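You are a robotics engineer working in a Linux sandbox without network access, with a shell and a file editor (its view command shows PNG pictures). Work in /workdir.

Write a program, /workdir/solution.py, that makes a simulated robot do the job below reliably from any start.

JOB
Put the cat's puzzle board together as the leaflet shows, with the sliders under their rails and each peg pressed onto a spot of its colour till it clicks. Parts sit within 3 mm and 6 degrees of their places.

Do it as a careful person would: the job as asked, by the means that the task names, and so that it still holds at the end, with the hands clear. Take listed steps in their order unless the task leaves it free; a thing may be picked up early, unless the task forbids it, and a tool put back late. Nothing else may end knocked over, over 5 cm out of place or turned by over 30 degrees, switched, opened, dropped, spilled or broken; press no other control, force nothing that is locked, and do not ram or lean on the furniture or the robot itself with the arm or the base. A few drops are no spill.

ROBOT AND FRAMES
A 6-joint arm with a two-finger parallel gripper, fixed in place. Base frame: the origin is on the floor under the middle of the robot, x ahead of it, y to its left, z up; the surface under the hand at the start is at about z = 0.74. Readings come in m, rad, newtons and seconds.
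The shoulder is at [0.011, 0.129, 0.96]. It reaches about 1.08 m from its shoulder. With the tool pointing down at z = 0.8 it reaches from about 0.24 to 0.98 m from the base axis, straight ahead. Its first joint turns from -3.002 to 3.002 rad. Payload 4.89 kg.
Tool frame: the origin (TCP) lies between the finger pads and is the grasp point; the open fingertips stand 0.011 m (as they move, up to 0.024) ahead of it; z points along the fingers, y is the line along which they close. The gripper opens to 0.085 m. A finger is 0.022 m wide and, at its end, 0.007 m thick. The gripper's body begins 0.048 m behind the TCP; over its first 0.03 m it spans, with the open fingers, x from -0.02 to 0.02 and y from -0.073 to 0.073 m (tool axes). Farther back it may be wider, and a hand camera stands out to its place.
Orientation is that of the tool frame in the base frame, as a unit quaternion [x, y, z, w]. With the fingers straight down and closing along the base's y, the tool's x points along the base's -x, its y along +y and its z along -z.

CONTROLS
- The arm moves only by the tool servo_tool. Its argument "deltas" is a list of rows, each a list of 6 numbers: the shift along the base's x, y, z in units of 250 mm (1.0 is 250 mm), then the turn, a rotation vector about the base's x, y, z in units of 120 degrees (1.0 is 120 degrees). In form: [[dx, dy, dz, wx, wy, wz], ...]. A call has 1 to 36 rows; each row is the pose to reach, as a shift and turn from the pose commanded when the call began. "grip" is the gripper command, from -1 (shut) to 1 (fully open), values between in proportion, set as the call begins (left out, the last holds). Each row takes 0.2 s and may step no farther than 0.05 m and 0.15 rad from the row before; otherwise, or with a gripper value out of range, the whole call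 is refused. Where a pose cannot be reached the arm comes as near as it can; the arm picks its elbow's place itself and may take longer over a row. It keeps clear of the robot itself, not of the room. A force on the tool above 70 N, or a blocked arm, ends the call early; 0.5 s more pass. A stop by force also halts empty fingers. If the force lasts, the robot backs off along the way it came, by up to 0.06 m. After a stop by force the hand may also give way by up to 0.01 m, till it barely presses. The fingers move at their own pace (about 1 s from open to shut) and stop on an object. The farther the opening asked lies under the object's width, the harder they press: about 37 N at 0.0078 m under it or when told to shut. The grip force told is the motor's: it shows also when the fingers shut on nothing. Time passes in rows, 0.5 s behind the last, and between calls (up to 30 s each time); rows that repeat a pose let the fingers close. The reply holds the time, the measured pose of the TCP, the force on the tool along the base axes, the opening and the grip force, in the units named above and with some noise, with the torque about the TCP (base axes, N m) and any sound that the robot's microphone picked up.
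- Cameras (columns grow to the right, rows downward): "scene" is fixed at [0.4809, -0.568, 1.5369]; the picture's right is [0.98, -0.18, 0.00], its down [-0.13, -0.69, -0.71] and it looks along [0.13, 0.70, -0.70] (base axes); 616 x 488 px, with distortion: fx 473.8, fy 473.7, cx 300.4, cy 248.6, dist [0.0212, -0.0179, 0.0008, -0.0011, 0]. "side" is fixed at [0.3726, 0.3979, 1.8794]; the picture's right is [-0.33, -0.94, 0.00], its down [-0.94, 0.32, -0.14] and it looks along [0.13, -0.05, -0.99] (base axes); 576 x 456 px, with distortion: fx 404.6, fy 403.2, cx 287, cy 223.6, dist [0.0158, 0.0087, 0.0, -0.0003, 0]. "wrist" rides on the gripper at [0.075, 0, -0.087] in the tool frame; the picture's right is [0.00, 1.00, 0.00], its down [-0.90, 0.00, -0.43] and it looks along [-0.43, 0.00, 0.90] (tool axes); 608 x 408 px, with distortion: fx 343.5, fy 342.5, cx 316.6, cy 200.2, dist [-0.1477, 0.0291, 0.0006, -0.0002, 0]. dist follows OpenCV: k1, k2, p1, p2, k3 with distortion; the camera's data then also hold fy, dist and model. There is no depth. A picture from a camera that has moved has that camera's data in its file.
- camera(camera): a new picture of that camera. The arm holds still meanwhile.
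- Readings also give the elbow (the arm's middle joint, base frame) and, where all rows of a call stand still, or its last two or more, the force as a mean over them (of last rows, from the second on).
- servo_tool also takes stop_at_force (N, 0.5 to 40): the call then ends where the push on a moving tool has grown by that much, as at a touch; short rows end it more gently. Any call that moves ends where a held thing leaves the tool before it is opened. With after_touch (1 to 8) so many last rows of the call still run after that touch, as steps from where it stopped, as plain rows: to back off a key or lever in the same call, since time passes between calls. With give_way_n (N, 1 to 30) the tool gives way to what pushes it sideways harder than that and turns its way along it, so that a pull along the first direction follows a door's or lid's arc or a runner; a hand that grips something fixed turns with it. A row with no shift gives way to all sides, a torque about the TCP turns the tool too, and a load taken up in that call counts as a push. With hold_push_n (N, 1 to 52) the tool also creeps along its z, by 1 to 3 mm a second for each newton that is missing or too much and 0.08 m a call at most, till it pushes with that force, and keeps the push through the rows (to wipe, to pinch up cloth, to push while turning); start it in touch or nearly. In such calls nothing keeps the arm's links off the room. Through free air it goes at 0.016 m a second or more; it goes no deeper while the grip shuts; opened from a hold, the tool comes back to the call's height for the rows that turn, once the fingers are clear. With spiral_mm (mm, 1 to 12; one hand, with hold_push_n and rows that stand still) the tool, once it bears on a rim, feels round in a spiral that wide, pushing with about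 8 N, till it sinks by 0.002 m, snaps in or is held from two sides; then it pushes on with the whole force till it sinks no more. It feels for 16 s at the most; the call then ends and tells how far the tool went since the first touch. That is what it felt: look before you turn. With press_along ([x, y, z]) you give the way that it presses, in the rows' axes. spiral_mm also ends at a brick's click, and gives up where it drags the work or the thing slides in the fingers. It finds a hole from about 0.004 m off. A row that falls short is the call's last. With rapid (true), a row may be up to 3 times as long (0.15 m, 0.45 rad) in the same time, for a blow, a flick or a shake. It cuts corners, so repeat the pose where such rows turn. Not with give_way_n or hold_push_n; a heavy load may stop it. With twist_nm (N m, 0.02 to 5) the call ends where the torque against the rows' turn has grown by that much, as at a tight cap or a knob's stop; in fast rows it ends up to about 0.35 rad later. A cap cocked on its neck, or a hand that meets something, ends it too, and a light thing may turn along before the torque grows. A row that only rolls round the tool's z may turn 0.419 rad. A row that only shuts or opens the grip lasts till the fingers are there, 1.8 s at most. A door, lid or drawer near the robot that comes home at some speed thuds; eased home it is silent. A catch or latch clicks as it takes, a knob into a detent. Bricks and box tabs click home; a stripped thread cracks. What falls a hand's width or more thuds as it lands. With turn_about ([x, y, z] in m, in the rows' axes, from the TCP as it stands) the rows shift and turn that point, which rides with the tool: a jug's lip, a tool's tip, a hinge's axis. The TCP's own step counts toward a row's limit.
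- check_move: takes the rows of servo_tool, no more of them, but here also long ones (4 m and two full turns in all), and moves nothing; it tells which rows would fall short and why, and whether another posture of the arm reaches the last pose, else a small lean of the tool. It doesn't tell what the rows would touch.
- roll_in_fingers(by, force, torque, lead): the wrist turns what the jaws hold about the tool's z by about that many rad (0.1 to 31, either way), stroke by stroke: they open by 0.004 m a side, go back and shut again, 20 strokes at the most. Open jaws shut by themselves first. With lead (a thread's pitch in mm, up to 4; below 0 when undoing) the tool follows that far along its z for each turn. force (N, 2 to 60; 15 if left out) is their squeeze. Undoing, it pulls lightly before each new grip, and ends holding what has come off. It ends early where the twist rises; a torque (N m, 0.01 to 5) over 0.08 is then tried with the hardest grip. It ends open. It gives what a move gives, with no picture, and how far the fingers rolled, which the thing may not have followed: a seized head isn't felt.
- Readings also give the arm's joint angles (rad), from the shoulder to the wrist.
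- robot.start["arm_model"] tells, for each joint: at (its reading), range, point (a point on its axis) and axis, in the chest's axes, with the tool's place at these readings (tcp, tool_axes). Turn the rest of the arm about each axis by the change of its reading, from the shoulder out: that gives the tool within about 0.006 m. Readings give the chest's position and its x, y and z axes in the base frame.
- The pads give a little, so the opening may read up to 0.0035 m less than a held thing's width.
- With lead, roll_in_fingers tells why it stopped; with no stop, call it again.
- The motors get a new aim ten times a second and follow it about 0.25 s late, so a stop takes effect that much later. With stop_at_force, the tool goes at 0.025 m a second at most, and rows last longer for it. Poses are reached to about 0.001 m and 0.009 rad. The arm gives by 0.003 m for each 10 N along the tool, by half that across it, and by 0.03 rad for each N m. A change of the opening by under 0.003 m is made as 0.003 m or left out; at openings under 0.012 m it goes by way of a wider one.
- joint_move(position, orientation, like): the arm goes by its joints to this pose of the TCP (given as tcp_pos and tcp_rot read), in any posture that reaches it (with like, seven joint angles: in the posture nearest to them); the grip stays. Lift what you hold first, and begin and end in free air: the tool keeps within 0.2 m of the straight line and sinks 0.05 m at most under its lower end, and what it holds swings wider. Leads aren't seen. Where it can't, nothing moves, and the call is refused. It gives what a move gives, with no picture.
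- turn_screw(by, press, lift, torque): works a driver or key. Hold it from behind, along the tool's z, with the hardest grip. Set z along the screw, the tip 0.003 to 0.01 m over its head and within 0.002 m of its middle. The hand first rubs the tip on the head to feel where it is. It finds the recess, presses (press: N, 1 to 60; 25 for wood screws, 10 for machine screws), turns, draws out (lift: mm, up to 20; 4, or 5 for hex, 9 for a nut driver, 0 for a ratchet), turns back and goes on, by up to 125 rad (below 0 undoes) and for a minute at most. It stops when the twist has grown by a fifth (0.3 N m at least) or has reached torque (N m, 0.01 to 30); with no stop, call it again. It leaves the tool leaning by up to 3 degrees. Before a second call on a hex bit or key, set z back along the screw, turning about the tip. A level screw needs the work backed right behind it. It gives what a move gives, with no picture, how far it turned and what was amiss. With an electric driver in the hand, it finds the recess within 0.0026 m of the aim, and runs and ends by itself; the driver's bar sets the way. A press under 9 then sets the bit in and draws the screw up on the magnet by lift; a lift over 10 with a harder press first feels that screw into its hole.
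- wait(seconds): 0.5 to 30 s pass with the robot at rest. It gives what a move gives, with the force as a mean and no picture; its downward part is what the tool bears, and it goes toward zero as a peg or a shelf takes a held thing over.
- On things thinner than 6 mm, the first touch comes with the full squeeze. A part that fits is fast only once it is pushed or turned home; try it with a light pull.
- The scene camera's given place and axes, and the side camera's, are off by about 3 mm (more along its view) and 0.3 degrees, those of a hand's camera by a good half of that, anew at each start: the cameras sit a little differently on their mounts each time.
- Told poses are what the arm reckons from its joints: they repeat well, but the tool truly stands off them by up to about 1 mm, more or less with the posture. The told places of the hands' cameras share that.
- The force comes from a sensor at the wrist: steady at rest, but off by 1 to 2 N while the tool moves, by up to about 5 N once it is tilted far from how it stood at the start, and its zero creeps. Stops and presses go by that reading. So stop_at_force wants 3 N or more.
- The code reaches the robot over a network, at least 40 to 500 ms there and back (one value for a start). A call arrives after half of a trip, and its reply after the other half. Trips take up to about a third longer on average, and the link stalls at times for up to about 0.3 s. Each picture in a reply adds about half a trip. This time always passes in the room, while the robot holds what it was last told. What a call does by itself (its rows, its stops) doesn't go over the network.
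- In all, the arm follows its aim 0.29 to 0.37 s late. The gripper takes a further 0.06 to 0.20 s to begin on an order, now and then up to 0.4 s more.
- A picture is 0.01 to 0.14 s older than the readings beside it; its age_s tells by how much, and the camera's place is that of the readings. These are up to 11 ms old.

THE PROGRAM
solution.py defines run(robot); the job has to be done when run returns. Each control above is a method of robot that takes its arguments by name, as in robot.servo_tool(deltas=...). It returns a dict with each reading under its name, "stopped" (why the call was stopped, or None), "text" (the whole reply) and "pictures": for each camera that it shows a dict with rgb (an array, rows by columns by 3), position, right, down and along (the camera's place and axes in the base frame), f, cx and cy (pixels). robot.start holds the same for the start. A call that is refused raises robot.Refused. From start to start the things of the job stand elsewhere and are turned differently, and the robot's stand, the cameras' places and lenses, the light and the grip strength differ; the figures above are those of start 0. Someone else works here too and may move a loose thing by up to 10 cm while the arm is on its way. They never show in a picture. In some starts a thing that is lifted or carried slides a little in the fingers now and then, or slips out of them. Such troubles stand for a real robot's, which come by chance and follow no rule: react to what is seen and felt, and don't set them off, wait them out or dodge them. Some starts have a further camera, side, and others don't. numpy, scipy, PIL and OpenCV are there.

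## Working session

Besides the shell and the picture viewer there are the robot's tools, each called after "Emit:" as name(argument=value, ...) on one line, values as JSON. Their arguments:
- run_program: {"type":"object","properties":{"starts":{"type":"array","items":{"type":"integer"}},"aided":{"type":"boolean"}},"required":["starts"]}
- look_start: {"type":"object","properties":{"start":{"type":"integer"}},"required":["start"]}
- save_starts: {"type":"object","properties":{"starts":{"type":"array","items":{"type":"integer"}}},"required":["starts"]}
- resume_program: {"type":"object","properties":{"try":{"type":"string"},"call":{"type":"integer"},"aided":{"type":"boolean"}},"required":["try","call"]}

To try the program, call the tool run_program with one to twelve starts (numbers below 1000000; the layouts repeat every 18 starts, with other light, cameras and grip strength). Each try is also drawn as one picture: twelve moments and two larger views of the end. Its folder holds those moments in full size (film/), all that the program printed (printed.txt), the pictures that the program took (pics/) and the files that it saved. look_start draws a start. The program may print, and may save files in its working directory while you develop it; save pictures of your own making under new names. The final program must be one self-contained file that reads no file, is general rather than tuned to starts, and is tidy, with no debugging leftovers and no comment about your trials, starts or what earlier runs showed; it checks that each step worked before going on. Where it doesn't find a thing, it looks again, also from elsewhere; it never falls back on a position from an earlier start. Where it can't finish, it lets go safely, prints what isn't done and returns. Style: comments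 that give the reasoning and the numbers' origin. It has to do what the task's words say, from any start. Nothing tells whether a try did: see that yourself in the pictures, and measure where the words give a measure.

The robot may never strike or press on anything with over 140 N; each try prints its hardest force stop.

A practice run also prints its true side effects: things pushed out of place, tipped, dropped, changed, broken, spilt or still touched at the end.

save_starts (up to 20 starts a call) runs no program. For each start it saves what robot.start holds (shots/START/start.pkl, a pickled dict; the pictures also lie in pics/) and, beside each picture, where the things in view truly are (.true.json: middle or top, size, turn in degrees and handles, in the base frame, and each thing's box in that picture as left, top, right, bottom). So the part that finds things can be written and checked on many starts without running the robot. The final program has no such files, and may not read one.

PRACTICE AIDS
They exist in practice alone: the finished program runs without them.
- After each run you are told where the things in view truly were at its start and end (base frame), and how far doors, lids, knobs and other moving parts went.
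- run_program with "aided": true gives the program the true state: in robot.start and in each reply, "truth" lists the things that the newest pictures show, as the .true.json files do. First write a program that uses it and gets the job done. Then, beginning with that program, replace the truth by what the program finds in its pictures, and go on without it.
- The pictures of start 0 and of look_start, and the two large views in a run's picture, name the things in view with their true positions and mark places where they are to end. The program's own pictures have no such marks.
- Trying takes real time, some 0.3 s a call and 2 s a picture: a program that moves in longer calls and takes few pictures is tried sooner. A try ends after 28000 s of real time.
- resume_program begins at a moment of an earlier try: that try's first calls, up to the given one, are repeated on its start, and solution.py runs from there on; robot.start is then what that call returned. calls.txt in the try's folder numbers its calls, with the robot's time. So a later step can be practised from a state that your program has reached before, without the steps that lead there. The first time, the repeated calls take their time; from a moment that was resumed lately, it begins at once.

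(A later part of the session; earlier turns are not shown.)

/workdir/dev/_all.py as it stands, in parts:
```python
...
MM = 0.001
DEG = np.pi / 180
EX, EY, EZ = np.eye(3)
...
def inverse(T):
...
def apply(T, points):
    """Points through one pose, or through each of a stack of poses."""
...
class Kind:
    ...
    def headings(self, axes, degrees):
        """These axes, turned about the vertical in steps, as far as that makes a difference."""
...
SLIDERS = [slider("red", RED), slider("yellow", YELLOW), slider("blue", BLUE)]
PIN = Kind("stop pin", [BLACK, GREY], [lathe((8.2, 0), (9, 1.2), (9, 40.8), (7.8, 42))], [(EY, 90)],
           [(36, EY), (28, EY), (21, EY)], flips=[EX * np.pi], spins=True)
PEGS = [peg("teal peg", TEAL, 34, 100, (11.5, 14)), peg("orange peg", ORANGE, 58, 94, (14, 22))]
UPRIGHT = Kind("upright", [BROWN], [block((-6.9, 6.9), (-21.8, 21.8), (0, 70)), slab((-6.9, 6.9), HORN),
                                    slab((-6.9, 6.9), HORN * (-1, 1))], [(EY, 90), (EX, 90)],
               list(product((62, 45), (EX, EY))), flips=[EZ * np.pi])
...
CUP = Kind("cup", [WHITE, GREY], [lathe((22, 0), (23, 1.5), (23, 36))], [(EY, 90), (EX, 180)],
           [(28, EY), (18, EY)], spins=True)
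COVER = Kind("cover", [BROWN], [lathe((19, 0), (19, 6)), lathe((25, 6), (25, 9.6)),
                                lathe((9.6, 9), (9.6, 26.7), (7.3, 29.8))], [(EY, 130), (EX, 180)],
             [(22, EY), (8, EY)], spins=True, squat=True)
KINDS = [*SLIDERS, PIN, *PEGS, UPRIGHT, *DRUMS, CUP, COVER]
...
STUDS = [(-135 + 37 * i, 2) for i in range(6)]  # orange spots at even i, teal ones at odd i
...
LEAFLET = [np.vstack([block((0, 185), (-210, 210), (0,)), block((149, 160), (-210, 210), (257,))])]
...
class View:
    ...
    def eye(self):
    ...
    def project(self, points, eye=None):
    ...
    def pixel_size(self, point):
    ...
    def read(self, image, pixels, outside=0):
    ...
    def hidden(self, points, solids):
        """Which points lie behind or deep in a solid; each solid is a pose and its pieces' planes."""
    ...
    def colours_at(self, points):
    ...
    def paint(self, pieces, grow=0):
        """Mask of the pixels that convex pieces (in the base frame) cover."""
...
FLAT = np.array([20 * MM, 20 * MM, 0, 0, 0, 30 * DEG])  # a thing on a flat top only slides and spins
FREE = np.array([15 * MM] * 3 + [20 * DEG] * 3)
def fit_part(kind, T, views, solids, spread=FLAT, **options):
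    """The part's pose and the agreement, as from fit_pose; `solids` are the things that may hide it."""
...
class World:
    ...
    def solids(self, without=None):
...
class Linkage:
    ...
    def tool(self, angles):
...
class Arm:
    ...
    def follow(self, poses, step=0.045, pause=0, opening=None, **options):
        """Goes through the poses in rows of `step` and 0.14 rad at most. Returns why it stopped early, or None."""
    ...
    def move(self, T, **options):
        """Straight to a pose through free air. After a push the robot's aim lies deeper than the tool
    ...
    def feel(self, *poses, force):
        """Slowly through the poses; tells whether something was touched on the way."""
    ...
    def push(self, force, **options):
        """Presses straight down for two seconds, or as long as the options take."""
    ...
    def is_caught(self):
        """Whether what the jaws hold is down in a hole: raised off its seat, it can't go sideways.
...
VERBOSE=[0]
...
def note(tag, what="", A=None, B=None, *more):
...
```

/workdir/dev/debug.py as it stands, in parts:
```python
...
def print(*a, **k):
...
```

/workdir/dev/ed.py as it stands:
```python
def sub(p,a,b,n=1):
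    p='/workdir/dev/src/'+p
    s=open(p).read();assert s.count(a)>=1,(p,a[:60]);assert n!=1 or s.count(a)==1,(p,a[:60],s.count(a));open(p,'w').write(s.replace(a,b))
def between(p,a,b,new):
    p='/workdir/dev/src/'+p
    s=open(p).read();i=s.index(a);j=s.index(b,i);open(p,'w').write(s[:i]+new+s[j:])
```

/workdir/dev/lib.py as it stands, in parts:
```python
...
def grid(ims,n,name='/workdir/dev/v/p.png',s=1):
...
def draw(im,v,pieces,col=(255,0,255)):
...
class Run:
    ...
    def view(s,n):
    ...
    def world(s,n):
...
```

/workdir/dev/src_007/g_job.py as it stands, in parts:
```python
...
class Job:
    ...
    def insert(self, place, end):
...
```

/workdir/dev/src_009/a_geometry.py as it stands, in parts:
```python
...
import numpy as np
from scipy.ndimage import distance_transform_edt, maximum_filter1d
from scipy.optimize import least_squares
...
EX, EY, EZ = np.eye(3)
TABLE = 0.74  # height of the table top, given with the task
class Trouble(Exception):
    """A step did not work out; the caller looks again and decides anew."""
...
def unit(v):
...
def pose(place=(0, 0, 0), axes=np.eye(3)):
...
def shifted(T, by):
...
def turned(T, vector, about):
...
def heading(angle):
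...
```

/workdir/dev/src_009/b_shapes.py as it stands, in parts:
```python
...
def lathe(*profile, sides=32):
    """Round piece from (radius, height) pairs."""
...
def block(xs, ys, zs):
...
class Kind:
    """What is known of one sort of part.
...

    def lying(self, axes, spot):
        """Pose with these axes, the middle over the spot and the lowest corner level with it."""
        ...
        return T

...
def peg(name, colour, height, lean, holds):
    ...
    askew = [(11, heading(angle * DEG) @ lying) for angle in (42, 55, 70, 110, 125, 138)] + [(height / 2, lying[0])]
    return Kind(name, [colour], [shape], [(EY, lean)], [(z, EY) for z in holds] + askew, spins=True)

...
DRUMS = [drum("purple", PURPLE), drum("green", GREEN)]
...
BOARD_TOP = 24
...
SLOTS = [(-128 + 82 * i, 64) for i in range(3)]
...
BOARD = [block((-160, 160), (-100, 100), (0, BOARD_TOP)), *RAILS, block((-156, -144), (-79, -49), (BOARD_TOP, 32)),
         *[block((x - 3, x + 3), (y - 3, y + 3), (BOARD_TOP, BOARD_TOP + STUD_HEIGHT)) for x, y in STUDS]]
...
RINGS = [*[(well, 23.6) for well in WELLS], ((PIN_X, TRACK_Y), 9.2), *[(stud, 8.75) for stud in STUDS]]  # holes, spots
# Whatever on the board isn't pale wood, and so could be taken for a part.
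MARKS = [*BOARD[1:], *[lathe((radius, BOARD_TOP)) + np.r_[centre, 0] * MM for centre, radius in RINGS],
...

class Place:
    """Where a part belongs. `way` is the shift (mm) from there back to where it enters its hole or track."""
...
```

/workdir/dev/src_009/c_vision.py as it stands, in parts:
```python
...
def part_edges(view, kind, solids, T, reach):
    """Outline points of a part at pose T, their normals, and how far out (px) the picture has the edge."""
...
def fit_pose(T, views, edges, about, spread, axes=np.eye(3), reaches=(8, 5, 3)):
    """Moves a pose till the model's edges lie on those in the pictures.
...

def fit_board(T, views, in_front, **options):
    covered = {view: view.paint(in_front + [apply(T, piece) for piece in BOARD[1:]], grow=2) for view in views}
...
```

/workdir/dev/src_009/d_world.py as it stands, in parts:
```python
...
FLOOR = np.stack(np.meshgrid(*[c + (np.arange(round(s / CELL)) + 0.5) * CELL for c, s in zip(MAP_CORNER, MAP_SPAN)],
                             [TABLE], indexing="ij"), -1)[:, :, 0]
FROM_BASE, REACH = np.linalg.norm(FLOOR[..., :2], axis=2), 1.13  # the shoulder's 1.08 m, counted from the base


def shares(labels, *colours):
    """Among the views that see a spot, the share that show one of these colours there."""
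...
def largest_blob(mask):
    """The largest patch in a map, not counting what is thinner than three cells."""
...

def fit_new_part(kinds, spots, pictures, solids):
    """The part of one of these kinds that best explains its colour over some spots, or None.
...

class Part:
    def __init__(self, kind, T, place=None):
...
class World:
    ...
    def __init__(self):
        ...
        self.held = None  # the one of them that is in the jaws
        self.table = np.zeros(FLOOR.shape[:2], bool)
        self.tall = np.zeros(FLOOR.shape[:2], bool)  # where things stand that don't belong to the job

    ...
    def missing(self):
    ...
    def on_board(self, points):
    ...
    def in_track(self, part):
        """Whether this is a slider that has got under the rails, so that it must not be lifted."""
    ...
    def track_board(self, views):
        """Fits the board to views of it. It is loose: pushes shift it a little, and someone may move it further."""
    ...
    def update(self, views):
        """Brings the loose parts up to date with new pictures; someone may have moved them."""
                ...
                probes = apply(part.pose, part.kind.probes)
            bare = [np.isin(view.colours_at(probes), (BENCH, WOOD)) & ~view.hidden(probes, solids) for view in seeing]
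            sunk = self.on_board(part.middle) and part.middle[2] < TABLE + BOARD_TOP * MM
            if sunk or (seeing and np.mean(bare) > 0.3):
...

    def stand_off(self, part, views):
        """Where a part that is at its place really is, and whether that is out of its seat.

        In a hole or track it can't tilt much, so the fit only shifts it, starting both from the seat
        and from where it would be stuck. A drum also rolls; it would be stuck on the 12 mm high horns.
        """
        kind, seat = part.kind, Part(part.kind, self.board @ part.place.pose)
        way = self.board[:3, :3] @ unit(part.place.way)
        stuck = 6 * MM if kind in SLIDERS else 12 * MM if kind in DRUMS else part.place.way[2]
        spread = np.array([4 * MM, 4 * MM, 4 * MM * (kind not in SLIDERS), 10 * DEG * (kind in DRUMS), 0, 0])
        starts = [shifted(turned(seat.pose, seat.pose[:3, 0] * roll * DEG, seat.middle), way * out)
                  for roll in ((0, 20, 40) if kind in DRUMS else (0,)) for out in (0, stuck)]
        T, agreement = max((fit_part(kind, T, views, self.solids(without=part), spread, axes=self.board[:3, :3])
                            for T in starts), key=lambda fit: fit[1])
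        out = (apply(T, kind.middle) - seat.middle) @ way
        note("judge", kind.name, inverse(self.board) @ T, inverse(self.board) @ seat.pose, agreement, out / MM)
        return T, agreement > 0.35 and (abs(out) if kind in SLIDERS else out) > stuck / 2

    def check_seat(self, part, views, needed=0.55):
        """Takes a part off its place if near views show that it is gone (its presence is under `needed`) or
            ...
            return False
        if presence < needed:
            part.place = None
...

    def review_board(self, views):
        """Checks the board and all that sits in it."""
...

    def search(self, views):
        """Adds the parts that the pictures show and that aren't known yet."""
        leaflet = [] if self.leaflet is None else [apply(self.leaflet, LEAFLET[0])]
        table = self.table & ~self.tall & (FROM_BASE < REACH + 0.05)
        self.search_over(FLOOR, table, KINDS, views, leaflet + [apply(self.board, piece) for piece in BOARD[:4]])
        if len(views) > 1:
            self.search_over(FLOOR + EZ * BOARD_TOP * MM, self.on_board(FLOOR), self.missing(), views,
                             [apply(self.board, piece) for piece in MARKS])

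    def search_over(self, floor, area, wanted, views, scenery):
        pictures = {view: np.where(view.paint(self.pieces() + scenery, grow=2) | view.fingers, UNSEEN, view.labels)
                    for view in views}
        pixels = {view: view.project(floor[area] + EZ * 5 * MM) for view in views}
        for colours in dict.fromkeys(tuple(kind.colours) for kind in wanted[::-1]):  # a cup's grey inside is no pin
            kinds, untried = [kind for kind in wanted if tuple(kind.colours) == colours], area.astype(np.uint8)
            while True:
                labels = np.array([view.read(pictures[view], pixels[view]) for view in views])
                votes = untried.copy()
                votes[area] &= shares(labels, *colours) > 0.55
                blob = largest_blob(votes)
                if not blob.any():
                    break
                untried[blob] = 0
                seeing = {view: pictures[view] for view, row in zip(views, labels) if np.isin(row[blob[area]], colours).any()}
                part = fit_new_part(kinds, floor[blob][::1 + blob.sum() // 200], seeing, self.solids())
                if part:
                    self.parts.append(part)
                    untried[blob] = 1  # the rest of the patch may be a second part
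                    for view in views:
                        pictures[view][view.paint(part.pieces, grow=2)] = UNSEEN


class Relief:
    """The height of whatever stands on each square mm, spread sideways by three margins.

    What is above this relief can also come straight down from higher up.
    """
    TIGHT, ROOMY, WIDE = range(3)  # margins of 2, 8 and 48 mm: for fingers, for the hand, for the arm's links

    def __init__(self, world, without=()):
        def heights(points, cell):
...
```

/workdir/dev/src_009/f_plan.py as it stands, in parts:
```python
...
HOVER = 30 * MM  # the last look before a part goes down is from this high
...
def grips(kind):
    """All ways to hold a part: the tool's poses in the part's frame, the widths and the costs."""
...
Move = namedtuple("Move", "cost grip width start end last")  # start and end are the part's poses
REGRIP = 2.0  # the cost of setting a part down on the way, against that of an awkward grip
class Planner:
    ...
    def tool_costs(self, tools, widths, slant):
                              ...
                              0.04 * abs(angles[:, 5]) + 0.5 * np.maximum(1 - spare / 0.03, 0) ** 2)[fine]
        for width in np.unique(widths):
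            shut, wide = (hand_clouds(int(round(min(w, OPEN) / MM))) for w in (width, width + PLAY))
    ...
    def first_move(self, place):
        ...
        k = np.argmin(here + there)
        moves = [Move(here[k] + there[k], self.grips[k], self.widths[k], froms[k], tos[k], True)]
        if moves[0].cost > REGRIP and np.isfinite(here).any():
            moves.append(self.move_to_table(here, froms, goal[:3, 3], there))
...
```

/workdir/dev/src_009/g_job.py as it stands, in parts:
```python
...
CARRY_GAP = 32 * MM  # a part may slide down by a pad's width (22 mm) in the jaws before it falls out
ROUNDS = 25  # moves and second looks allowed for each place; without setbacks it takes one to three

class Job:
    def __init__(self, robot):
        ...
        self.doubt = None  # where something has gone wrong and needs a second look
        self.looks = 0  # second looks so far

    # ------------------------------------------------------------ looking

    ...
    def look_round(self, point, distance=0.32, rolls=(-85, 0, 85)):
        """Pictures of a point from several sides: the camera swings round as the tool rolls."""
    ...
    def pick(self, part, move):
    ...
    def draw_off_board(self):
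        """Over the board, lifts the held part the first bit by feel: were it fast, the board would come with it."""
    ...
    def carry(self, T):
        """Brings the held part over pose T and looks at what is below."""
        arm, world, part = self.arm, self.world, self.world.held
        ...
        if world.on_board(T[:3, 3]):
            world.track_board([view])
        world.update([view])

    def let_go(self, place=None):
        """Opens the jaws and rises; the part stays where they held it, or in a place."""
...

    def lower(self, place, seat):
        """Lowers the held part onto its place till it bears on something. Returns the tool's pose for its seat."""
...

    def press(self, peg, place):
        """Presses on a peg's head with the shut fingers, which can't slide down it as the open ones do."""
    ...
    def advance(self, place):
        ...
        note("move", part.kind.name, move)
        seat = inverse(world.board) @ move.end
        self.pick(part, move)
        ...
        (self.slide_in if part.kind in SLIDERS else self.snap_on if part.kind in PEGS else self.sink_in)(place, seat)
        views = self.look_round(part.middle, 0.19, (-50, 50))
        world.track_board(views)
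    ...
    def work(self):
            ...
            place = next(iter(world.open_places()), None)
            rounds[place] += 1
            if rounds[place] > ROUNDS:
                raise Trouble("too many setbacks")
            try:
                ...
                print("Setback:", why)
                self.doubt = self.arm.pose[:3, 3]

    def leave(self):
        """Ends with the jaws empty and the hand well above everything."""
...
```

View /workdir/dev/v/p.png

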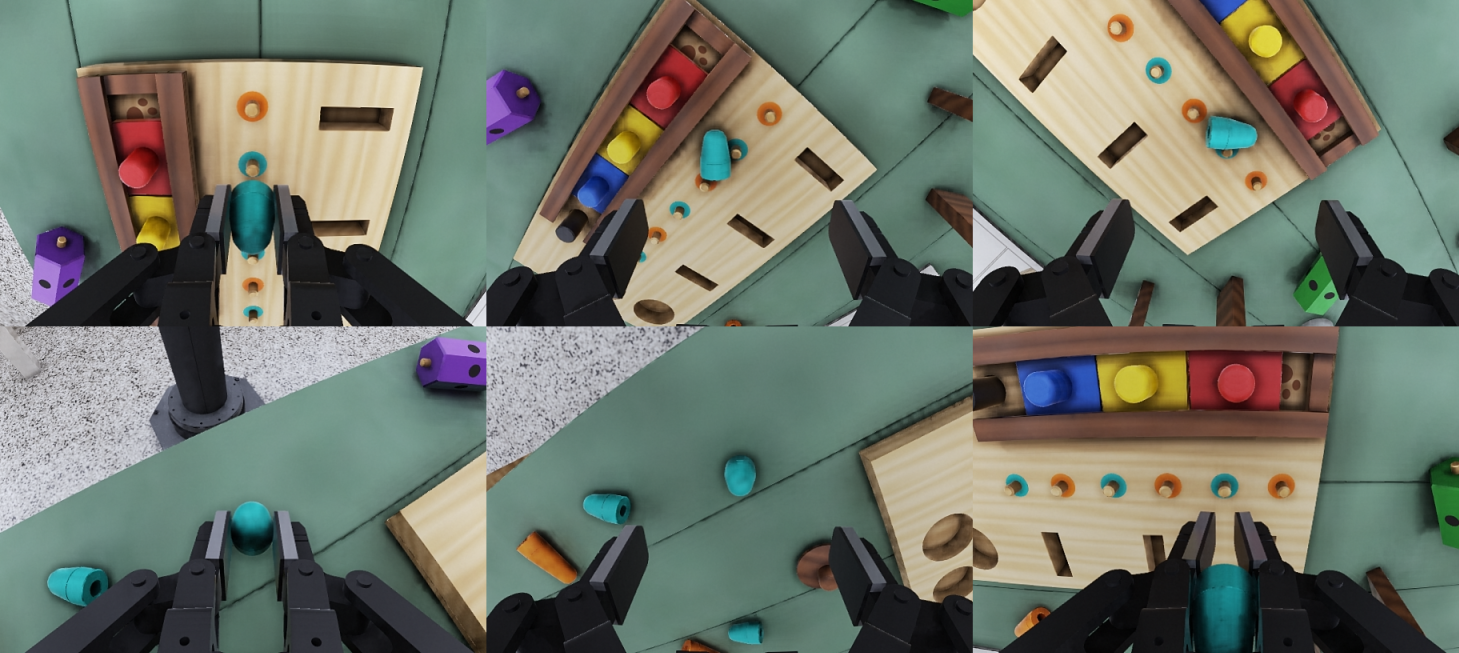

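```bash
cd /workdir/dev; python tr.py 009_start2 218 233 | grep -v 'judge' | cut -c1-150|head -24; cat > /tmp/e1.py <<'E'
import sys; sys.path.insert(0,'/workdir/dev')
from ed import *
# ---- shapes
sub('b_shapes.py','''    return Kind(name, [colour], [shape], [(EY, lean)], [(z, EY) for z in holds] + askew, spins=True)''',
'''    return Kind(name, [colour], [shape], [(EY, lean), (EX, 180)], [(z, EY) for z in holds] + askew, spins=True)''')
sub('b_shapes.py','''    def lying(self, axes, spot):''','''    def is_flat(self, T):
        """Whether this pose is one in which it lies on a flat top, as against leaning on something."""
        return np.max((T @ self.alike)[:, 2, :3] @ np.array(self.rests)[:, 2].T) > np.cos(1.5 * DEG)

    def lying(self, axes, spot):''')
between('b_shapes.py','# Whatever on the board isn','class Place','''# What on the board could be taken for a part: the coloured spots, and the dark rails and holes.
SPOTS = [lathe((radius, BOARD_TOP)) + np.r_[centre, 0] * MM for centre, radius in RINGS]
MARKS = [*BOARD[1:], *SPOTS, *[block((x - 7, x + 7), (y - 22, y + 22), (BOARD_TOP,)) for x, y in SLOTS]]


''')
# ---- vision
sub('c_vision.py','''def fit_board(T, views, in_front, **options):''','''def fit_held(kind, T, view):
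    """As fit_part, for a part in the jaws. They shade its sides, so only its two ends count; and the
    pick has its pose right to half a millimetre, apart from a drum's roll."""
    def ends(view, at, reach):
        points, normals, out = part_edges(view, kind, [], at, reach)
        clear = abs(normals[:, 1]) > 0.5
        return points[clear], normals[clear], out[clear]

    view.labels[view.labels == CLAY] = ORANGE  # that is how it looks in the hand's shade
    spread = [0.4 * MM, 0.4 * MM, 0.3 * MM, (5 if kind in DRUMS else 0.2) * DEG, 0.3 * DEG, 0.2 * DEG]
    return fit_pose(T, [view], ends, kind.middle, spread, axes=view.tool[:3, :3], reaches=(10, 6, 3))[:2]


def fit_board(T, views, in_front, **options):''')
E
python /tmp/e1.py
```

```text
 218 t=387.0 rows 16 p=[ 685.7 -182.4 804.2] F=[0.4, -0.8, -1.7] o=19.5/35.1 
 219 picture
 # TRUE held teal peg d=[ -28.5 -105.7 -38.7] in tool [ -28.2 -105.8 38.7] tilt 100 for 0
 220 t=390.2 rows 9 {saf: 5} p=[ 686.6 -182.3 763.3] F=[0.4, -1.0, 0.5] o=20.1/34.5 row 9: FORCE
 # down d=[ 0.4 -0.2 -9.2] r=[ 0. 0. -0.]
 221 t=391.5 rows 1 {grip: -0.24} p=[ 686.7 -182.3 763.6] F=[0.2, -0.3, 1.0] o=32.1/0.0 
 222 t=392.6 rows 2 p=[ 686.2 -182.3 788.3] F=[0.2, -1.1, -1.2] o=32.1/0.1 
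 223 t=394.0 rows 3 p=[ 686.3 -182.1 863.5] F=[0.1, -0.6, -1.1] o=32.1/0.0 
 224 t=398.5 rows 19 {grip: 1.0} p=[789.5 103.8 941.6] F=[0.5, -1.8, -0.6] o=85.2/0.1 
 225 picture
 226 t=402.3 rows 14 {grip: 1.0} p=[763.5 185.7 942.2] F=[0.4, -1.6, -0.5] o=85.2/0.0 
 227 picture
 228 t=405.9 rows 13 {grip: 1.0} p=[842.2 217. 942.2] F=[0.2, -0.9, -0.7] o=85.2/0.0 
 229 picture
 # board d=[-0.3 0.3 0. ] r=[ 0. 0. -0.] 0.99 728.0
== teal peg t=405.9 call 229 cost 0.2 w 22 tilt 0>0 last True at [ 686. -182. 740.]
 230 t=411.5 rows 17 {grip: 1.0} p=[ 685.8 -181.6 851. ] F=[0.8, -0.4, -1.4] o=85.2/0.0 
 231 t=412.7 rows 2 p=[ 685.9 -182.6 838.1] F=[-0.1, -0.8, -0.1] o=85.2/0.0 
 232 picture
 # pick teal peg d=[ 1.7 4.4 -0. ] r=[-0. 0. 0.]
 233 t=414.7 rows 1 {grip: -0.25} p=[ 685.9 -182.6 838.2] F=[0.0, -0.8, 0.0] o=32.1/0.1 
```

```bash
cd /workdir/dev; cat > t7.py <<'E'
from lib import *
np.set_printoptions(precision=1)
E=[]
for d in sorted(glob.glob('/workdir/runs/00[89]_start*')):
    if not os.path.exists(d+'/log.pkl'): continue
    R=Run(d.split('/')[-1]);L=list(R.log.values())
    for k,e in enumerate(L):
        if e['held'] and KINDS[e['held'][0]] in DRUMS and k+1<len(L):
            B=L[k+1]['board'];kind=KINDS[e['held'][0]]
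            errs=[]
            for t in e['truth']:
                if ('upright' in t['name'] or 'peg' in t['name']):
                    c=apply(inverse(B),np.array(t['centre']))/MM
                    ref=np.array(SLOTS if 'upright' in t['name'] else STUDS)
                    j=np.linalg.norm(ref-c[:2],axis=1).argmin()
                    if np.linalg.norm(ref[j]-c[:2])<6: errs.append(c[:2]-ref[j])
            t=[t for t in e['truth'] if kind.name.split()[0] in t['name'] and 'drum' in t['name']][0]
            c=apply(inverse(B),np.array(t['centre']))/MM
            if abs(c[1]-64)>8: continue
            j=np.argmin([abs(c[0]+5),abs(c[0]+87)]);seat=np.array([(-5,-87)[j],64])
            true=c[:2]-seat-np.mean(errs,0)
            v=R.view(e['n']);T0=v.tool@e['held'][1]
            w=R.world(e['n']);w.board=B
            for p in w.parts:
                if p.place: p.pose=B@p.place.pose
            w.held=[p for p in w.parts if p.kind is kind][0];w.held.pose=T0
            up=min((p for p in w.parts if p.kind is UPRIGHT and p.place),key=lambda p:np.linalg.norm(p.middle-apply(v.tool,EX*0.04)))
            U,a=fit_part(UPRIGHT,up.pose,[v],w.solids(without=up),[3*MM,3*MM,.3*MM,0,0,0])
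            du=((U-up.pose)[:3,3]@B[:3,:3])[:2]/MM
            T,ad=fit_held(kind,T0,v)
            old=apply(inverse(B),apply(T0,kind.middle))[:2]/MM-seat
            new=apply(inverse(B),apply(T,kind.middle))[:2]/MM-seat
            E.append(np.r_[true-old,true-new,true-new+du])
            print(d[-9:],e['n'],'err old',true-old,'held',true-new,'held+upright',true-new+du,round(a,2),round(ad,2))
print(np.sqrt(np.mean(np.square(E),0)).round(2).tolist())
E
python t7.py | tail -36
```

```text
08_start0 527 err old [-1.1  0.1] held [-0.2  0.2] held+upright [-0.2  0.3] 0.93 0.92
08_start0 549 err old [-0.5  0. ] held [ 0.2 -0.1] held+upright [0.2 0.1] 0.95 0.92
08_start1 624 err old [ 0.1 -0.2] held [-0.   0.2] held+upright [0.3 0.3] 0.97 0.83
08_start1 659 err old [-0.4 -0.6] held [-0.2 -0.3] held+upright [ 0.2 -0. ] 0.98 0.93
8_start15 623 err old [ 1.1 -0.3] held [ 0.4 -0.2] held+upright [ 0.1 -0.4] 0.95 0.91
8_start15 642 err old [-0.7  0.3] held [-0.1  0.3] held+upright [-0.   0.3] 0.89 0.93
08_start3 523 err old [-1.  0.] held [-1.  -0.2] held+upright [-0.   0.2] 0.86 0.85
08_start3 544 err old [0.3 0. ] held [ 0.4 -0.2] held+upright [ 0.4 -0.2] 0.97 0.92
08_start7 508 err old [0.2 0.4] held [0.5 0.1] held+upright [-0.1 -0. ] 0.89 0.91
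08_start7 528 err old [0.5 0. ] held [ 0.6 -0.3] held+upright [0.3 0. ] 0.88 0.78
08_start9 495 err old [-0.   0.1] held [0.8 0.3] held+upright [0.2 0.4] 0.8 0.92
08_start9 514 err old [-0.4  0.2] held [ 0.3 -0.1] held+upright [-0.3 -0. ] 0.95 0.91
09_start0 574 err old [-0.8  0.4] held [-0.2  0.5] held+upright [-0.2  0.4] 0.91 0.92
09_start0 597 err old [-0.1 -0.3] held [ 0.5 -0.5] held+upright [ 0.4 -0.5] 0.94 0.93
9_start10 561 err old [-0.7 -1.4] held [-1.  -0.3] held+upright [-0.5 -0.4] 0.81 0.9
9_start10 582 err old [-0.7 -0.5] held [-1.4 -0.9] held+upright [-1.4 -1. ] 0.85 0.9
9_start11 515 err old [-1.7  0.2] held [-1.2  0.2] held+upright [-0.7  0.1] 0.84 0.89
9_start11 537 err old [-1.8  0.5] held [-1.   0.4] held+upright [-0.6 -0.1] 0.85 0.84
9_start11 673 err old [-0.4 -0.1] held [-0.1 -0.2] held+upright [-0.2 -0.4] 0.89 0.99
9_start14 511 err old [0.8 0.1] held [0.3 0. ] held+upright [ 0.3 -0. ] 0.68 0.92
9_start14 568 err old [-0.   0.5] held [0.6 0.6] held+upright [0.7 0.7] 0.98 0.92
9_start16 469 err old [-0.3 -0.7] held [-0.6 -0.4] held+upright [-0.5 -0.5] 0.91 0.87
9_start16 489 err old [-0.1 -0.8] held [-0.6 -0.6] held+upright [-0.5 -0.6] 0.99 0.89
09_start2 582 err old [ 0.4 -0. ] held [ 0.6 -0. ] held+upright [ 0.4 -0. ] 0.91 0.91
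09_start2 602 err old [-0.5 -0.5] held [-0.2 -0.5] held+upright [-0.  -0.3] 0.97 0.9
09_start4 467 err old [ 0.8 -0.1] held [-0.1 -0. ] held+upright [-0.1  0.1] 0.85 0.89
09_start4 487 err old [0.6 0.1] held [-0.1  0.2] held+upright [-0.1  0. ] 0.91 0.75
09_start5 504 err old [ 0.4 -1. ] held [ 0.1 -0.5] held+upright [ 0.4 -1. ] 0.75 0.82
09_start5 524 err old [ 0.  -0.9] held [ 0.4 -0.4] held+upright [ 0.5 -0.3] 0.98 0.9
09_start6 511 err old [0.2 0.6] held [0. 1.] held+upright [0.  0.6] 0.85 0.92
09_start6 531 err old [-1.2  0.3] held [ 0.3 -0.2] held+upright [ 0.2 -0.3] 0.98 0.91
09_start8 510 err old [-0.3  0.4] held [ 0.1 -0.2] held+upright [-0.5 -0.2] 0.66 0.91
09_start8 530 err old [ 0.1 -0.7] held [ 0.1 -0.1] held+upright [ 0.  -0.3] 0.89 0.92
[0.71, 0.49, 0.55, 0.39, 0.42, 0.39]
```

```bash
cd /workdir/dev; cat > /tmp/e2.py <<'E'
import sys; sys.path.insert(0,'/workdir/dev')
from ed import *
W='d_world.py'
sub(W,'''FROM_BASE, REACH = np.linalg.norm(FLOOR[..., :2], axis=2), 1.13  # the shoulder's 1.08 m, counted from the base
''','''FROM_BASE, REACH = np.linalg.norm(FLOOR[..., :2], axis=2), 1.13  # the shoulder's 1.08 m, counted from the base
SPACE = FLOOR[::2, ::2, None] + np.outer(np.arange(12, 120, 8), EZ) * MM  # up to a drum on top of the uprights
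TUMBLES = Rotation.random(250, random_state=0).as_matrix()  # any turn is within some 25 degrees of one of these
''')
between(W,'def fit_new_part','class Part:','''def fit_new_part(kinds, spots, pictures, solids, aloft=None):
    """The part of one of these kinds that best explains a patch of its colour, or None.

    spots: where it may lie flat; aloft: where else its middle may be, at any tilt.
    pictures: for each view its labels, less whatever is explained already.
    """
    own, views = kinds[0].own, list(pictures)
    worth = own - 2.0 * np.isin(np.arange(len(own)), (BENCH, WOOD))  # other colours may be things in front

    def areas(kind, T):
        pieces = [apply(T, piece) for piece in kind.pieces]
        return sum(np.bincount(labels[view.paint(pieces)], minlength=len(own)) * view.pixel_size(T[:3, 3]) ** 2
                   for view, labels in pictures.items())

    def best_guesses(stances, spots, count):
        guesses, spots = [], spots[::1 + len(spots) // 200]
        for kind, poses in stances:
            points = apply(np.array(poses), kind.probes)[:, None] + spots[:, None]
            score = sum(worth[view.read(labels, view.project(points))].sum(-1) for view, labels in pictures.items())
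            guesses += [(kind, shifted(poses[k], spots[score[k].argmax()])) for k in np.argsort(-score.max(1))[:count]]
        return sorted(guesses, key=lambda guess: -areas(*guess) @ worth)[:6]

    def best_fit(guesses, spread):
        fits = [(kind, *fit_part(kind, T, views, solids, spread)) for kind, T in guesses]
        return max(fits, key=lambda fit: fit[2] * max(areas(*fit[:2]) @ worth, 0))

    guesses = best_guesses([(kind, [kind.lying(a, np.zeros(3)) for a in kind.headings(axes, 30)])
                            for kind in kinds for axes in kind.rests], spots, 6)
    fit = best_fit(guesses, FLAT)
    if len(views) > 1 and fit[2] < 0.75:
        # It may lean on something; views from several sides tell.
        if aloft is not None:
            guesses += best_guesses([(kind, [pose(-a @ kind.middle, a) for a in TUMBLES]) for kind in kinds], aloft, 30)
        leaning = best_fit([(kind, fit_part(kind, T, views, solids, FREE)[0]) for kind, T in guesses], FREE)
        fit = leaning if leaning[2] > fit[2] + 0.12 else fit
    kind, T, agreement = fit
    area = areas(kind, T)
    whole = any(np.mean(view.colours_at(apply(T, kind.probes)) != UNSEEN) > 0.9 for view in views)
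    note("new", kind.name, T, agreement, area[own].sum() / max(area[1:].sum(), 1e-9), whole)
    return Part(kind, T) if whole and agreement > 0.6 and area[own].sum() > 0.6 * area[1:].sum() else None


''')
sub(W,'''        self.table = np.zeros(FLOOR.shape[:2], bool)
''','''        self.failed = []  # poses of the tool at which a move went wrong
        self.table = np.zeros(FLOOR.shape[:2], bool)
''')
sub(W,'''            bare = [np.isin(view.colours_at(probes), (BENCH, WOOD)) & ~view.hidden(probes, solids) for view in seeing]
''','''            ground = (BENCH, WOOD) if self.on_board(part.middle) else BENCH  # a peg's sheen may look like wood
            bare = [np.isin(view.colours_at(probes), ground) & ~view.hidden(probes, solids) for view in seeing]
''')
between(W,'    def stand_off','    def check_seat','''    def stand_off(self, part, views):
        """Where a part that is at its place really is, how well that fits, and whether it is out of its seat.

        In a hole or track it can't tilt much, so the fit only shifts it, starting both from the seat
        and from where it would be stuck. A drum also rolls; with an end on a horn its middle is 8 mm up.
        """
        kind, seat = part.kind, Part(part.kind, self.board @ part.place.pose)
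        way = self.board[:3, :3] @ unit(part.place.way)
        stuck = 6 * MM if kind in SLIDERS else 8 * MM if kind in DRUMS else part.place.way[2]
        spread = np.array([4 * MM, 4 * MM, 4 * MM * (kind not in SLIDERS), 10 * DEG * (kind in DRUMS), 0, 0])
        starts = [shifted(turned(seat.pose, seat.pose[:3, 0] * roll * DEG, seat.middle), way * out)
                  for roll in ((0, 20, 40) if kind in DRUMS else (0,)) for out in (0, stuck)]
        T, agreement = max((fit_part(kind, T, views, self.solids(without=part), spread, axes=self.board[:3, :3])
                            for T in starts), key=lambda fit: fit[1])
        out = (apply(T, kind.middle) - seat.middle) @ way
        note("judge", kind.name, inverse(self.board) @ T, inverse(self.board) @ seat.pose, agreement, out / MM)
        return T, agreement, (abs(out) if kind in SLIDERS else out) > stuck / 2

''')
between(W,'        if presence < needed:','    def review_board','''        T, agreement, out = (part.pose, 1, False) if part.kind in PEGS else self.stand_off(part, views)
        # Drums and covers are in plain sight on top; if their outline doesn't fit, they lie askew.
        if presence < needed or (agreement < 0.4 and part.kind in (*DRUMS, COVER)):
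            part.place = None
            self.parts.remove(part)
            return False
        if out and agreement > 0.35:
            part.place, part.pose = None, T
        return True

''')
between(W,'    def search(self, views):','class Relief','''    def search(self, views):
        """Adds the parts that the pictures show and that aren't known yet."""
        leaflet = [] if self.leaflet is None else [apply(self.leaflet, LEAFLET[0])]
        area = self.table & ~self.tall & (FROM_BASE < REACH + 0.05)
        self.search_table(area, views, leaflet + [apply(self.board, piece) for piece in BOARD[:4]])
        if len(views) > 1:
            for kind in self.missing():
                self.search_space(kind, area[::2, ::2], views, leaflet)

    def search_table(self, area, views, scenery):
        pictures = {view: np.where(view.paint(self.pieces() + scenery, grow=2) | view.fingers, UNSEEN, view.labels)
                    for view in views}
        pixels = {view: view.project(FLOOR[area] + EZ * 5 * MM) for view in views}
        for colours in dict.fromkeys(tuple(kind.colours) for kind in KINDS[::-1]):  # a cup's grey inside is no pin
            kinds, untried = [kind for kind in KINDS if tuple(kind.colours) == colours], area.astype(np.uint8)
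            while True:
                labels = np.array([view.read(pictures[view], pixels[view]) for view in views])
                votes = untried.copy()
                votes[area] &= shares(labels, *colours) > 0.55
                blob = largest_blob(votes)
                if not blob.any():
                    break
                untried[blob] = 0
                seeing = {view: pictures[view] for view, row in zip(views, labels) if np.isin(row[blob[area]], colours).any()}
                part = fit_new_part(kinds, FLOOR[blob], seeing, self.solids())
                if part:
                    self.parts.append(part)
                    untried[blob] = 1  # the rest of the patch may be a second part
                    for view in views:
                        pictures[view][view.paint(part.pieces, grow=2)] = UNSEEN

    def search_space(self, kind, area, views, scenery):
        """Looks above the table for a missing part: it may have fallen on the board or lodged between other parts."""
        dull = kind in (PIN, UPRIGHT, CUP, COVER)  # rails, holes and shadows look like these
        alike = [piece for part in self.parts if dull or part.kind is kind for piece in part.pieces]
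        alike += scenery + [apply(self.board, piece) for piece in (MARKS if dull else SPOTS)]
        pictures = {view: np.where(view.paint(alike, grow=2) | view.fingers |
                                   view.paint(self.pieces(), grow=2) & ~kind.own[view.labels], UNSEEN, view.labels)
                    for view in views}
        labels = np.array([view.read(pictures[view], view.project(SPACE[area])) for view in views])
        votes = np.zeros(SPACE.shape[:3], bool)
        votes[area] = (shares(labels, *kind.colours) > 0.7) & (kind.own[labels].sum(0) > 1)
        blobs = label(votes)[0]
        sizes = np.bincount(blobs.ravel())[1:]
        for k in np.argsort(-sizes)[:3]:
            if sizes[k] < 6:  # the smallest part fills 18 cells
                return
            aloft = SPACE[blobs == k + 1]
            spots = np.unique(np.c_[aloft[:, :2], TABLE + self.on_board(aloft) * BOARD_TOP * MM], axis=0)
            seeing = {view: pictures[view] for view in views if kind.own[view.colours_at(aloft)].any()}
            part = fit_new_part([kind], spots, seeing, self.solids(), aloft)
            if part:
                self.parts.append(part)
                return


''')
sub('a_geometry.py','import distance_transform_edt, maximum_filter1d','import distance_transform_edt, label, maximum_filter1d')
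P='f_plan.py'
sub(P,'''        for width in np.unique(widths):''','''        for T in self.world.failed:  # within 3 cm and 26 degrees, a try might well fail the same way again
            costs += (np.linalg.norm(tools[:, :3, 3] - T[:3, 3], axis=1) < 0.03) & (
                np.sum(tools[:, :3, :3] * T[:3, :3], (1, 2)) > 2.8)
        for width in np.unique(widths):''')
sub(P,'''        moves = [Move(here[k] + there[k], self.grips[k], self.widths[k], froms[k], tos[k], True)]
''','''        # The tilt of a leaning part is known too roughly to put it in; it had better be set down flat first.
        cost = here[k] + there[k] + (0 if self.kind.is_flat(self.part.pose) else 4 * REGRIP)
        moves = [Move(cost, self.grips[k], self.widths[k], froms[k], tos[k], True)]
''')
J='g_job.py'
sub(J,'''ROUNDS = 25''','''# Shifts in the board's frame at which a part is tried again. A peg's mouth catches its stud from 1 mm off,
# and a drum has 1.2 mm of play at each end between its uprights.
PEG_HOPS = [heading(angle * DEG) * radius * MM for radius, first in ((1.6, 0), (2.8, 30)) for angle in range(first, 360, 60)]
DRUM_HOPS = [EX * shift * MM for shift in (1.5, -1.5, 3, -3)]
ROUNDS = 25''')
sub(J,'''        """Brings the held part over pose T and looks at what is below."""''','''        """Brings the held part over pose T and looks at what is below; returns that view."""''')
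sub(J,'''            world.track_board([view])
        world.update([view])
''','''            world.track_board([view])
        world.update([view])
        return view
''')
between(J,'    def lower(self','    def press(self','''    def line_up(self, place, seat):
        """Brings the held part over its place; returns its seat, as the last look has it.

        Pegs and drums have to be true to a millimetre. Seen in one picture with what they go on, the
        errors of the camera and the arm cancel.
        """
        world, part = self.world, self.world.held
        view = self.carry(world.board @ shifted(seat, place.way))
        self.arm.clicked = False
        if part.kind in DRUMS:
            upright = min((other for other in world.parts if other.kind is UPRIGHT and other.place),
                          key=lambda other: np.linalg.norm(other.middle - view.eye[:3, 3]))
            T, agreement = fit_part(UPRIGHT, upright.pose, [view], world.solids(without=upright), FLAT / 7 * (1, 1, 0, 0, 0, 0))
            note("upright", "", T, upright.pose, agreement)
            if agreement > 0.5:
                seat = shifted(seat, (T - upright.pose)[:3, 3] @ world.board[:3, :3])
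        if part.kind in PEGS + DRUMS:
            T, agreement = fit_held(part.kind, part.pose, view)
            shift = apply(T, part.kind.middle) - part.middle
            note("held", "", T, part.pose, agreement, *shift @ view.tool[:3, :3] / MM)
            if agreement < 0.55 or np.linalg.norm(shift) > 3 * MM:
                raise Trouble(f"the {part.kind.name} has shifted in the jaws")
            self.hold = shifted(self.hold, shift @ view.tool[:3, :3])
        self.arm.move(self.tool_for(seat, place.way + EZ * HOVER))
        return seat

    def height(self, seat):
        """How far the held part is above its seat."""
        return self.arm.pose[2, 3] - self.tool_for(seat, 0 * EZ)[2, 3]

    def lower(self, seat, shift=0 * EZ):
        """Lowers the held part over its seat till it bears on something."""
        if not self.arm.feel(self.tool_for(seat, shift - EZ * 10 * MM), force=5):
            raise Trouble(f"the {self.world.held.kind.name} meets nothing at its place")
        note("touch", "", self.arm.pose, self.tool_for(seat, 0 * EZ))

    def hop_in(self, seat, hops, height):
        """Lowers the held part, here and then at each of the hops, till it gets below a height over its seat.
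        Dragging it round in a spiral would swing it in the jaws."""
        arm, hops = self.arm, list(hops)
        self.lower(seat)
        while self.height(seat) > height and not arm.clicked:
            if not hops:
                raise Trouble(f"the {self.world.held.kind.name} doesn't find its way in")
            hop, up = hops.pop(0), EZ * 5 * MM
            arm.follow([shifted(arm.aim, up), self.tool_for(seat, hop + EZ * self.height(seat) + up)])
            self.lower(seat, hop)

    def hang_in(self, place, seat):
        """A drum goes down between two uprights till its axle lies in their notches."""
        self.hop_in(self.line_up(place, seat), DRUM_HOPS, 3 * MM)
        self.let_go(place)

    def sink_in(self, place, seat):
        """The pin, an upright, a cup or a cover goes into its hole."""
        arm, seat = self.arm, self.line_up(place, seat)
        self.lower(seat)
        first, depth = self.height(seat), place.way[2]
        if first > 2.5 * MM:
            # It stands on the rim, or it has slid down in the jaws and is in already.
            arm.push(10, spiral_mm=3)
            last = self.height(seat)
            note("pushed", round(last / MM, 1))
            if arm.opening < self.empty:
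                raise Trouble(f"the {place.kind.name} has slipped out")
            if not (last < max(depth - 8 * MM, 3 * MM) or first - last > 0.6 * depth or arm.is_caught()):
                raise Trouble(f"the {place.kind.name} doesn't find its way in")
        self.let_go(place)

    def snap_on(self, place, seat):
        """A peg stands 9.5 mm high on top of its stud, and 6 mm high once its mouth is over it."""
        arm, peg, seat = self.arm, self.world.held, self.line_up(place, seat)
        self.hop_in(seat, PEG_HOPS, 8 * MM)
        if self.height(seat) < 1.5 * MM and not arm.clicked:
            raise Trouble(f"the {peg.kind.name} has missed its stud")
        # Aiming 12 mm too deep makes some 30 N; beyond that the peg only slides in the jaws.
        arm.feel(shifted(arm.aim, -EZ * (self.height(seat) + 12 * MM)), force=40)
        note("pressed", arm.clicked, arm.pose, self.tool_for(seat, 0 * EZ))
        if arm.clicked:
            self.let_go(place)
        else:
            self.let_go()
            peg.pose = self.world.board @ place.pose
            self.press(peg, place)

''')
between(J,'        seat = inverse(world.board) @ move.end','        views = self.look_round(part.middle','''        kind, seat = part.kind, inverse(world.board) @ move.end
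        put_in = (self.slide_in if kind in SLIDERS else self.snap_on if kind in PEGS else
                  self.hang_in if kind in DRUMS else self.sink_in)
        self.trying = move.start @ move.grip
        self.pick(part, move)
        if not world.in_track(part):
            self.draw_off_board()
        self.trying = move.end @ move.grip
        if not move.last:
            self.set_down(move.end)
            return
        put_in(place, seat)
''')
sub(J,'''        self.looks = 0  # second looks so far
''','''        self.looks = 0  # second looks so far
        self.trying = None  # the tool's pose for the grip or the release that is under way
''')
sub(J,'''            rounds[place] += 1
''','''            rounds[place] += 1
            self.trying = None
''')
sub(J,'''                self.doubt = self.arm.pose[:3, 3]
''','''                self.doubt = self.arm.pose[:3, 3]
                world.failed += [] if self.trying is None else [self.trying]
''')
E
python /tmp/e2.py && ./build.sh && cat > t10.py <<'E'
from lib import *
VERBOSE[0]=1
def test(run,ns,drop):
    R=Run(run);w=R.world(ns[-1]);views=[R.view(n) for n in ns]
    w.parts=[p for p in w.parts if not any(d in p.kind.name for d in drop)]
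    t=time.time();k=len(w.parts);w.search(views);print(run,ns,'time',round(time.time()-t,1))
    for p in w.parts[k:]:
        ts=[t for t in R.log[ns[-1]]['truth'] if p.kind.name.split()[0] in t['name']]
        print('  FOUND',p.kind.name,p.middle*1000,'flat',p.kind.is_flat(p.pose),'x axis',p.pose[:3,0],[(t['centre'],t['tilt'],t['yaw']) for t in ts])
    ims=[]
    for v in views:
        im=v.raw.copy()
        for p in w.parts[k:]: draw(im,v,p.pieces,(255,255,255))
        ims.append(im)
    return ims
if __name__=='__main__':
    R=Run('009_start10');a=sorted(R.log)[-3:]
    ims=test('009_start10',a,['purple'])+test('009_start10',[569,571],['purple'])[:1]+test('009_start11',[523,525],['purple'])[:1]+test('009_start11',[544,546],['green'])[:1]
    R=Run('009_start11');ims+=test('009_start11',[n for n in sorted(R.log) if 700<n][:3],['drum'])
    test('009_start13',[245,247,249],['teal'])
    test('009_start13',[284,286,288],['xx'])
    grid(ims,3,s=.8)
E
python t10.py | cut -c1-200
```

```text
1857 ../solution.py
  # new cup at [530.94  -31.714 763.   ] tilt 90 0.32 1.0 1.0
  # new cup at [531.403  25.768 763.   ] tilt 90 0.37 0.99 0.0
  # new cup at [531.195  -9.647 763.   ] tilt 90 0.31 1.0 0.0
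  # new purple drum at [902.     62.    740.003] tilt 0 0.0 0.99 0.0
  # new purple drum at [873.626  17.15  782.969] tilt 39 0.46 0.8 1.0
  # new purple drum at [912.046  10.894 740.003] tilt 0 0.51 0.97 1.0
  # new purple drum at [842.325  22.824 795.961] tilt 66 0.88 0.96 1.0
009_start10 [674, 676, 678] time 3.9
  FOUND purple drum [853.057   9.17  803.794] flat False x axis [0.02  0.509 0.86 ] [([0.853, 0.009, 0.803], 62, 87.0)]
  # new cup at [1086.114  239.231  763.   ] tilt 90 0.1 0.5 0.0
  # new cup at [1005.278 -231.16   763.   ] tilt 90 0.25 0.22 0.0
  # new purple drum at [898.    -22.    740.003] tilt 0 0.0 0.26 1.0
  # new purple drum at [898.     42.    740.003] tilt 0 0.0 0.31 1.0
  # new purple drum at [1094.     218.     740.003] tilt 0 0.0 0.22 0.0
  # new stop pin at [987.193 291.776 740.   ] tilt 0 0.2 0.71 0.0
  # new purple drum at [860.852  24.25  795.746] tilt 62 0.92 0.96 1.0
009_start10 [569, 571] time 2.0
  FOUND purple drum [852.564   9.527 804.549] flat False x axis [-0.008  0.517  0.856] [([0.853, 0.009, 0.803], 62, 90.0)]
  # new cup at [1135.637 -135.404  776.   ] tilt 180 0.15 0.81 0.0
  # new purple drum at [949.264  39.909 744.218] tilt 20 0.34 0.69 1.0
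  # new purple drum at [896.723  65.435 808.794] tilt 61 0.37 0.97 1.0
009_start11 [523, 525] time 2.4
  # new cup at [1133.847  346.398  780.42 ] tilt 118 0.23 1.0 0.0
  # new green drum at [941.623 146.285 740.003] tilt 0 0.18 0.72 1.0
  # new green drum at [937.09  120.808 740.003] tilt 0 0.4 0.83 1.0
  # new purple drum at [995.385 -84.758 740.059] tilt 6 0.88 0.93 1.0
  # new stop pin at [993.32  -59.747 749.   ] tilt 90 0.41 0.91 1.0
  # new stop pin at [1008.331  -70.081  741.901] tilt 83 0.51 0.93 1.0
  # new green drum at [913.516 152.674 785.802] tilt 59 0.44 0.85 1.0
009_start11 [544, 546] time 3.8
  FOUND purple drum [996.073 -82.776 758.994] flat False x axis [-0.999  0.034  0.033] [([0.995, -0.083, 0.759], 0, 180.0)]
  # new green drum at [927.681 148.551 740.003] tilt 0 0.39 0.93 1.0
  # new purple drum at [966.421  22.422 740.003] tilt 0 0.47 0.88 0.0
  # new purple drum at [948.94   52.253 740.003] tilt 0 0.28 0.69 1.0
  # new purple drum at [967.256  22.336 740.003] tilt 0 0.42 0.87 0.0
  # new purple drum at [937.16   56.836 798.765] tilt 78 0.95 0.98 1.0
  # new green drum at [910.372 160.799 795.328] tilt 70 0.77 0.96 1.0
009_start11 [701, 704, 706] time 4.7
  FOUND purple drum [920.539  65.322 802.598] flat False x axis [-0.322 -0.215 -0.922] [([0.921, 0.064, 0.801], 79, 34.0)]
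  FOUND green drum [918.04  144.669 801.959] flat False x axis [ 0.249 -0.265 -0.932] [([0.916, 0.142, 0.802], 81, -58.0)]
  # new upright at [ 604.896 -685.13   761.8  ] tilt 90 0.55 0.96 0.0
  # new upright at [ 989.391 -685.339  761.8  ] tilt 90 0.4 1.0 0.0
  # new upright at [ 826. -102.  740.] tilt 0 0.0 0.93 0.0
  # new cup at [ 541.717 -236.274  763.   ] tilt 90 0.2 0.99 1.0
  # new cup at [ 505.059 -424.809  763.   ] tilt 90 0.21 1.0 1.0
  # new cup at [ 528.106 -507.964  763.   ] tilt 90 0.21 1.0 1.0
  # new teal peg at [ 618.857 -290.     774.   ] tilt 180 0.89 0.9 1.0
009_start13 [245, 247, 249] time 2.8
  FOUND teal peg [ 618.857 -290.     757.   ] flat True x axis [1. 0. 0.] [([0.711, -0.15, 0.781], 0, -137.0)]
  # new cup at [ 505.981 -195.572  763.   ] tilt 90 0.18 1.0 1.0
  # new cup at [541.72  143.887 763.   ] tilt 90 0.14 0.99 1.0
  # new cup at [519.892  30.557 740.   ] tilt 0 0.19 1.0 1.0
  # new cup at [1004.462  168.624  763.   ] tilt 90 0.1 0.45 0.0
009_start13 [284, 286, 288] time 2.6
```

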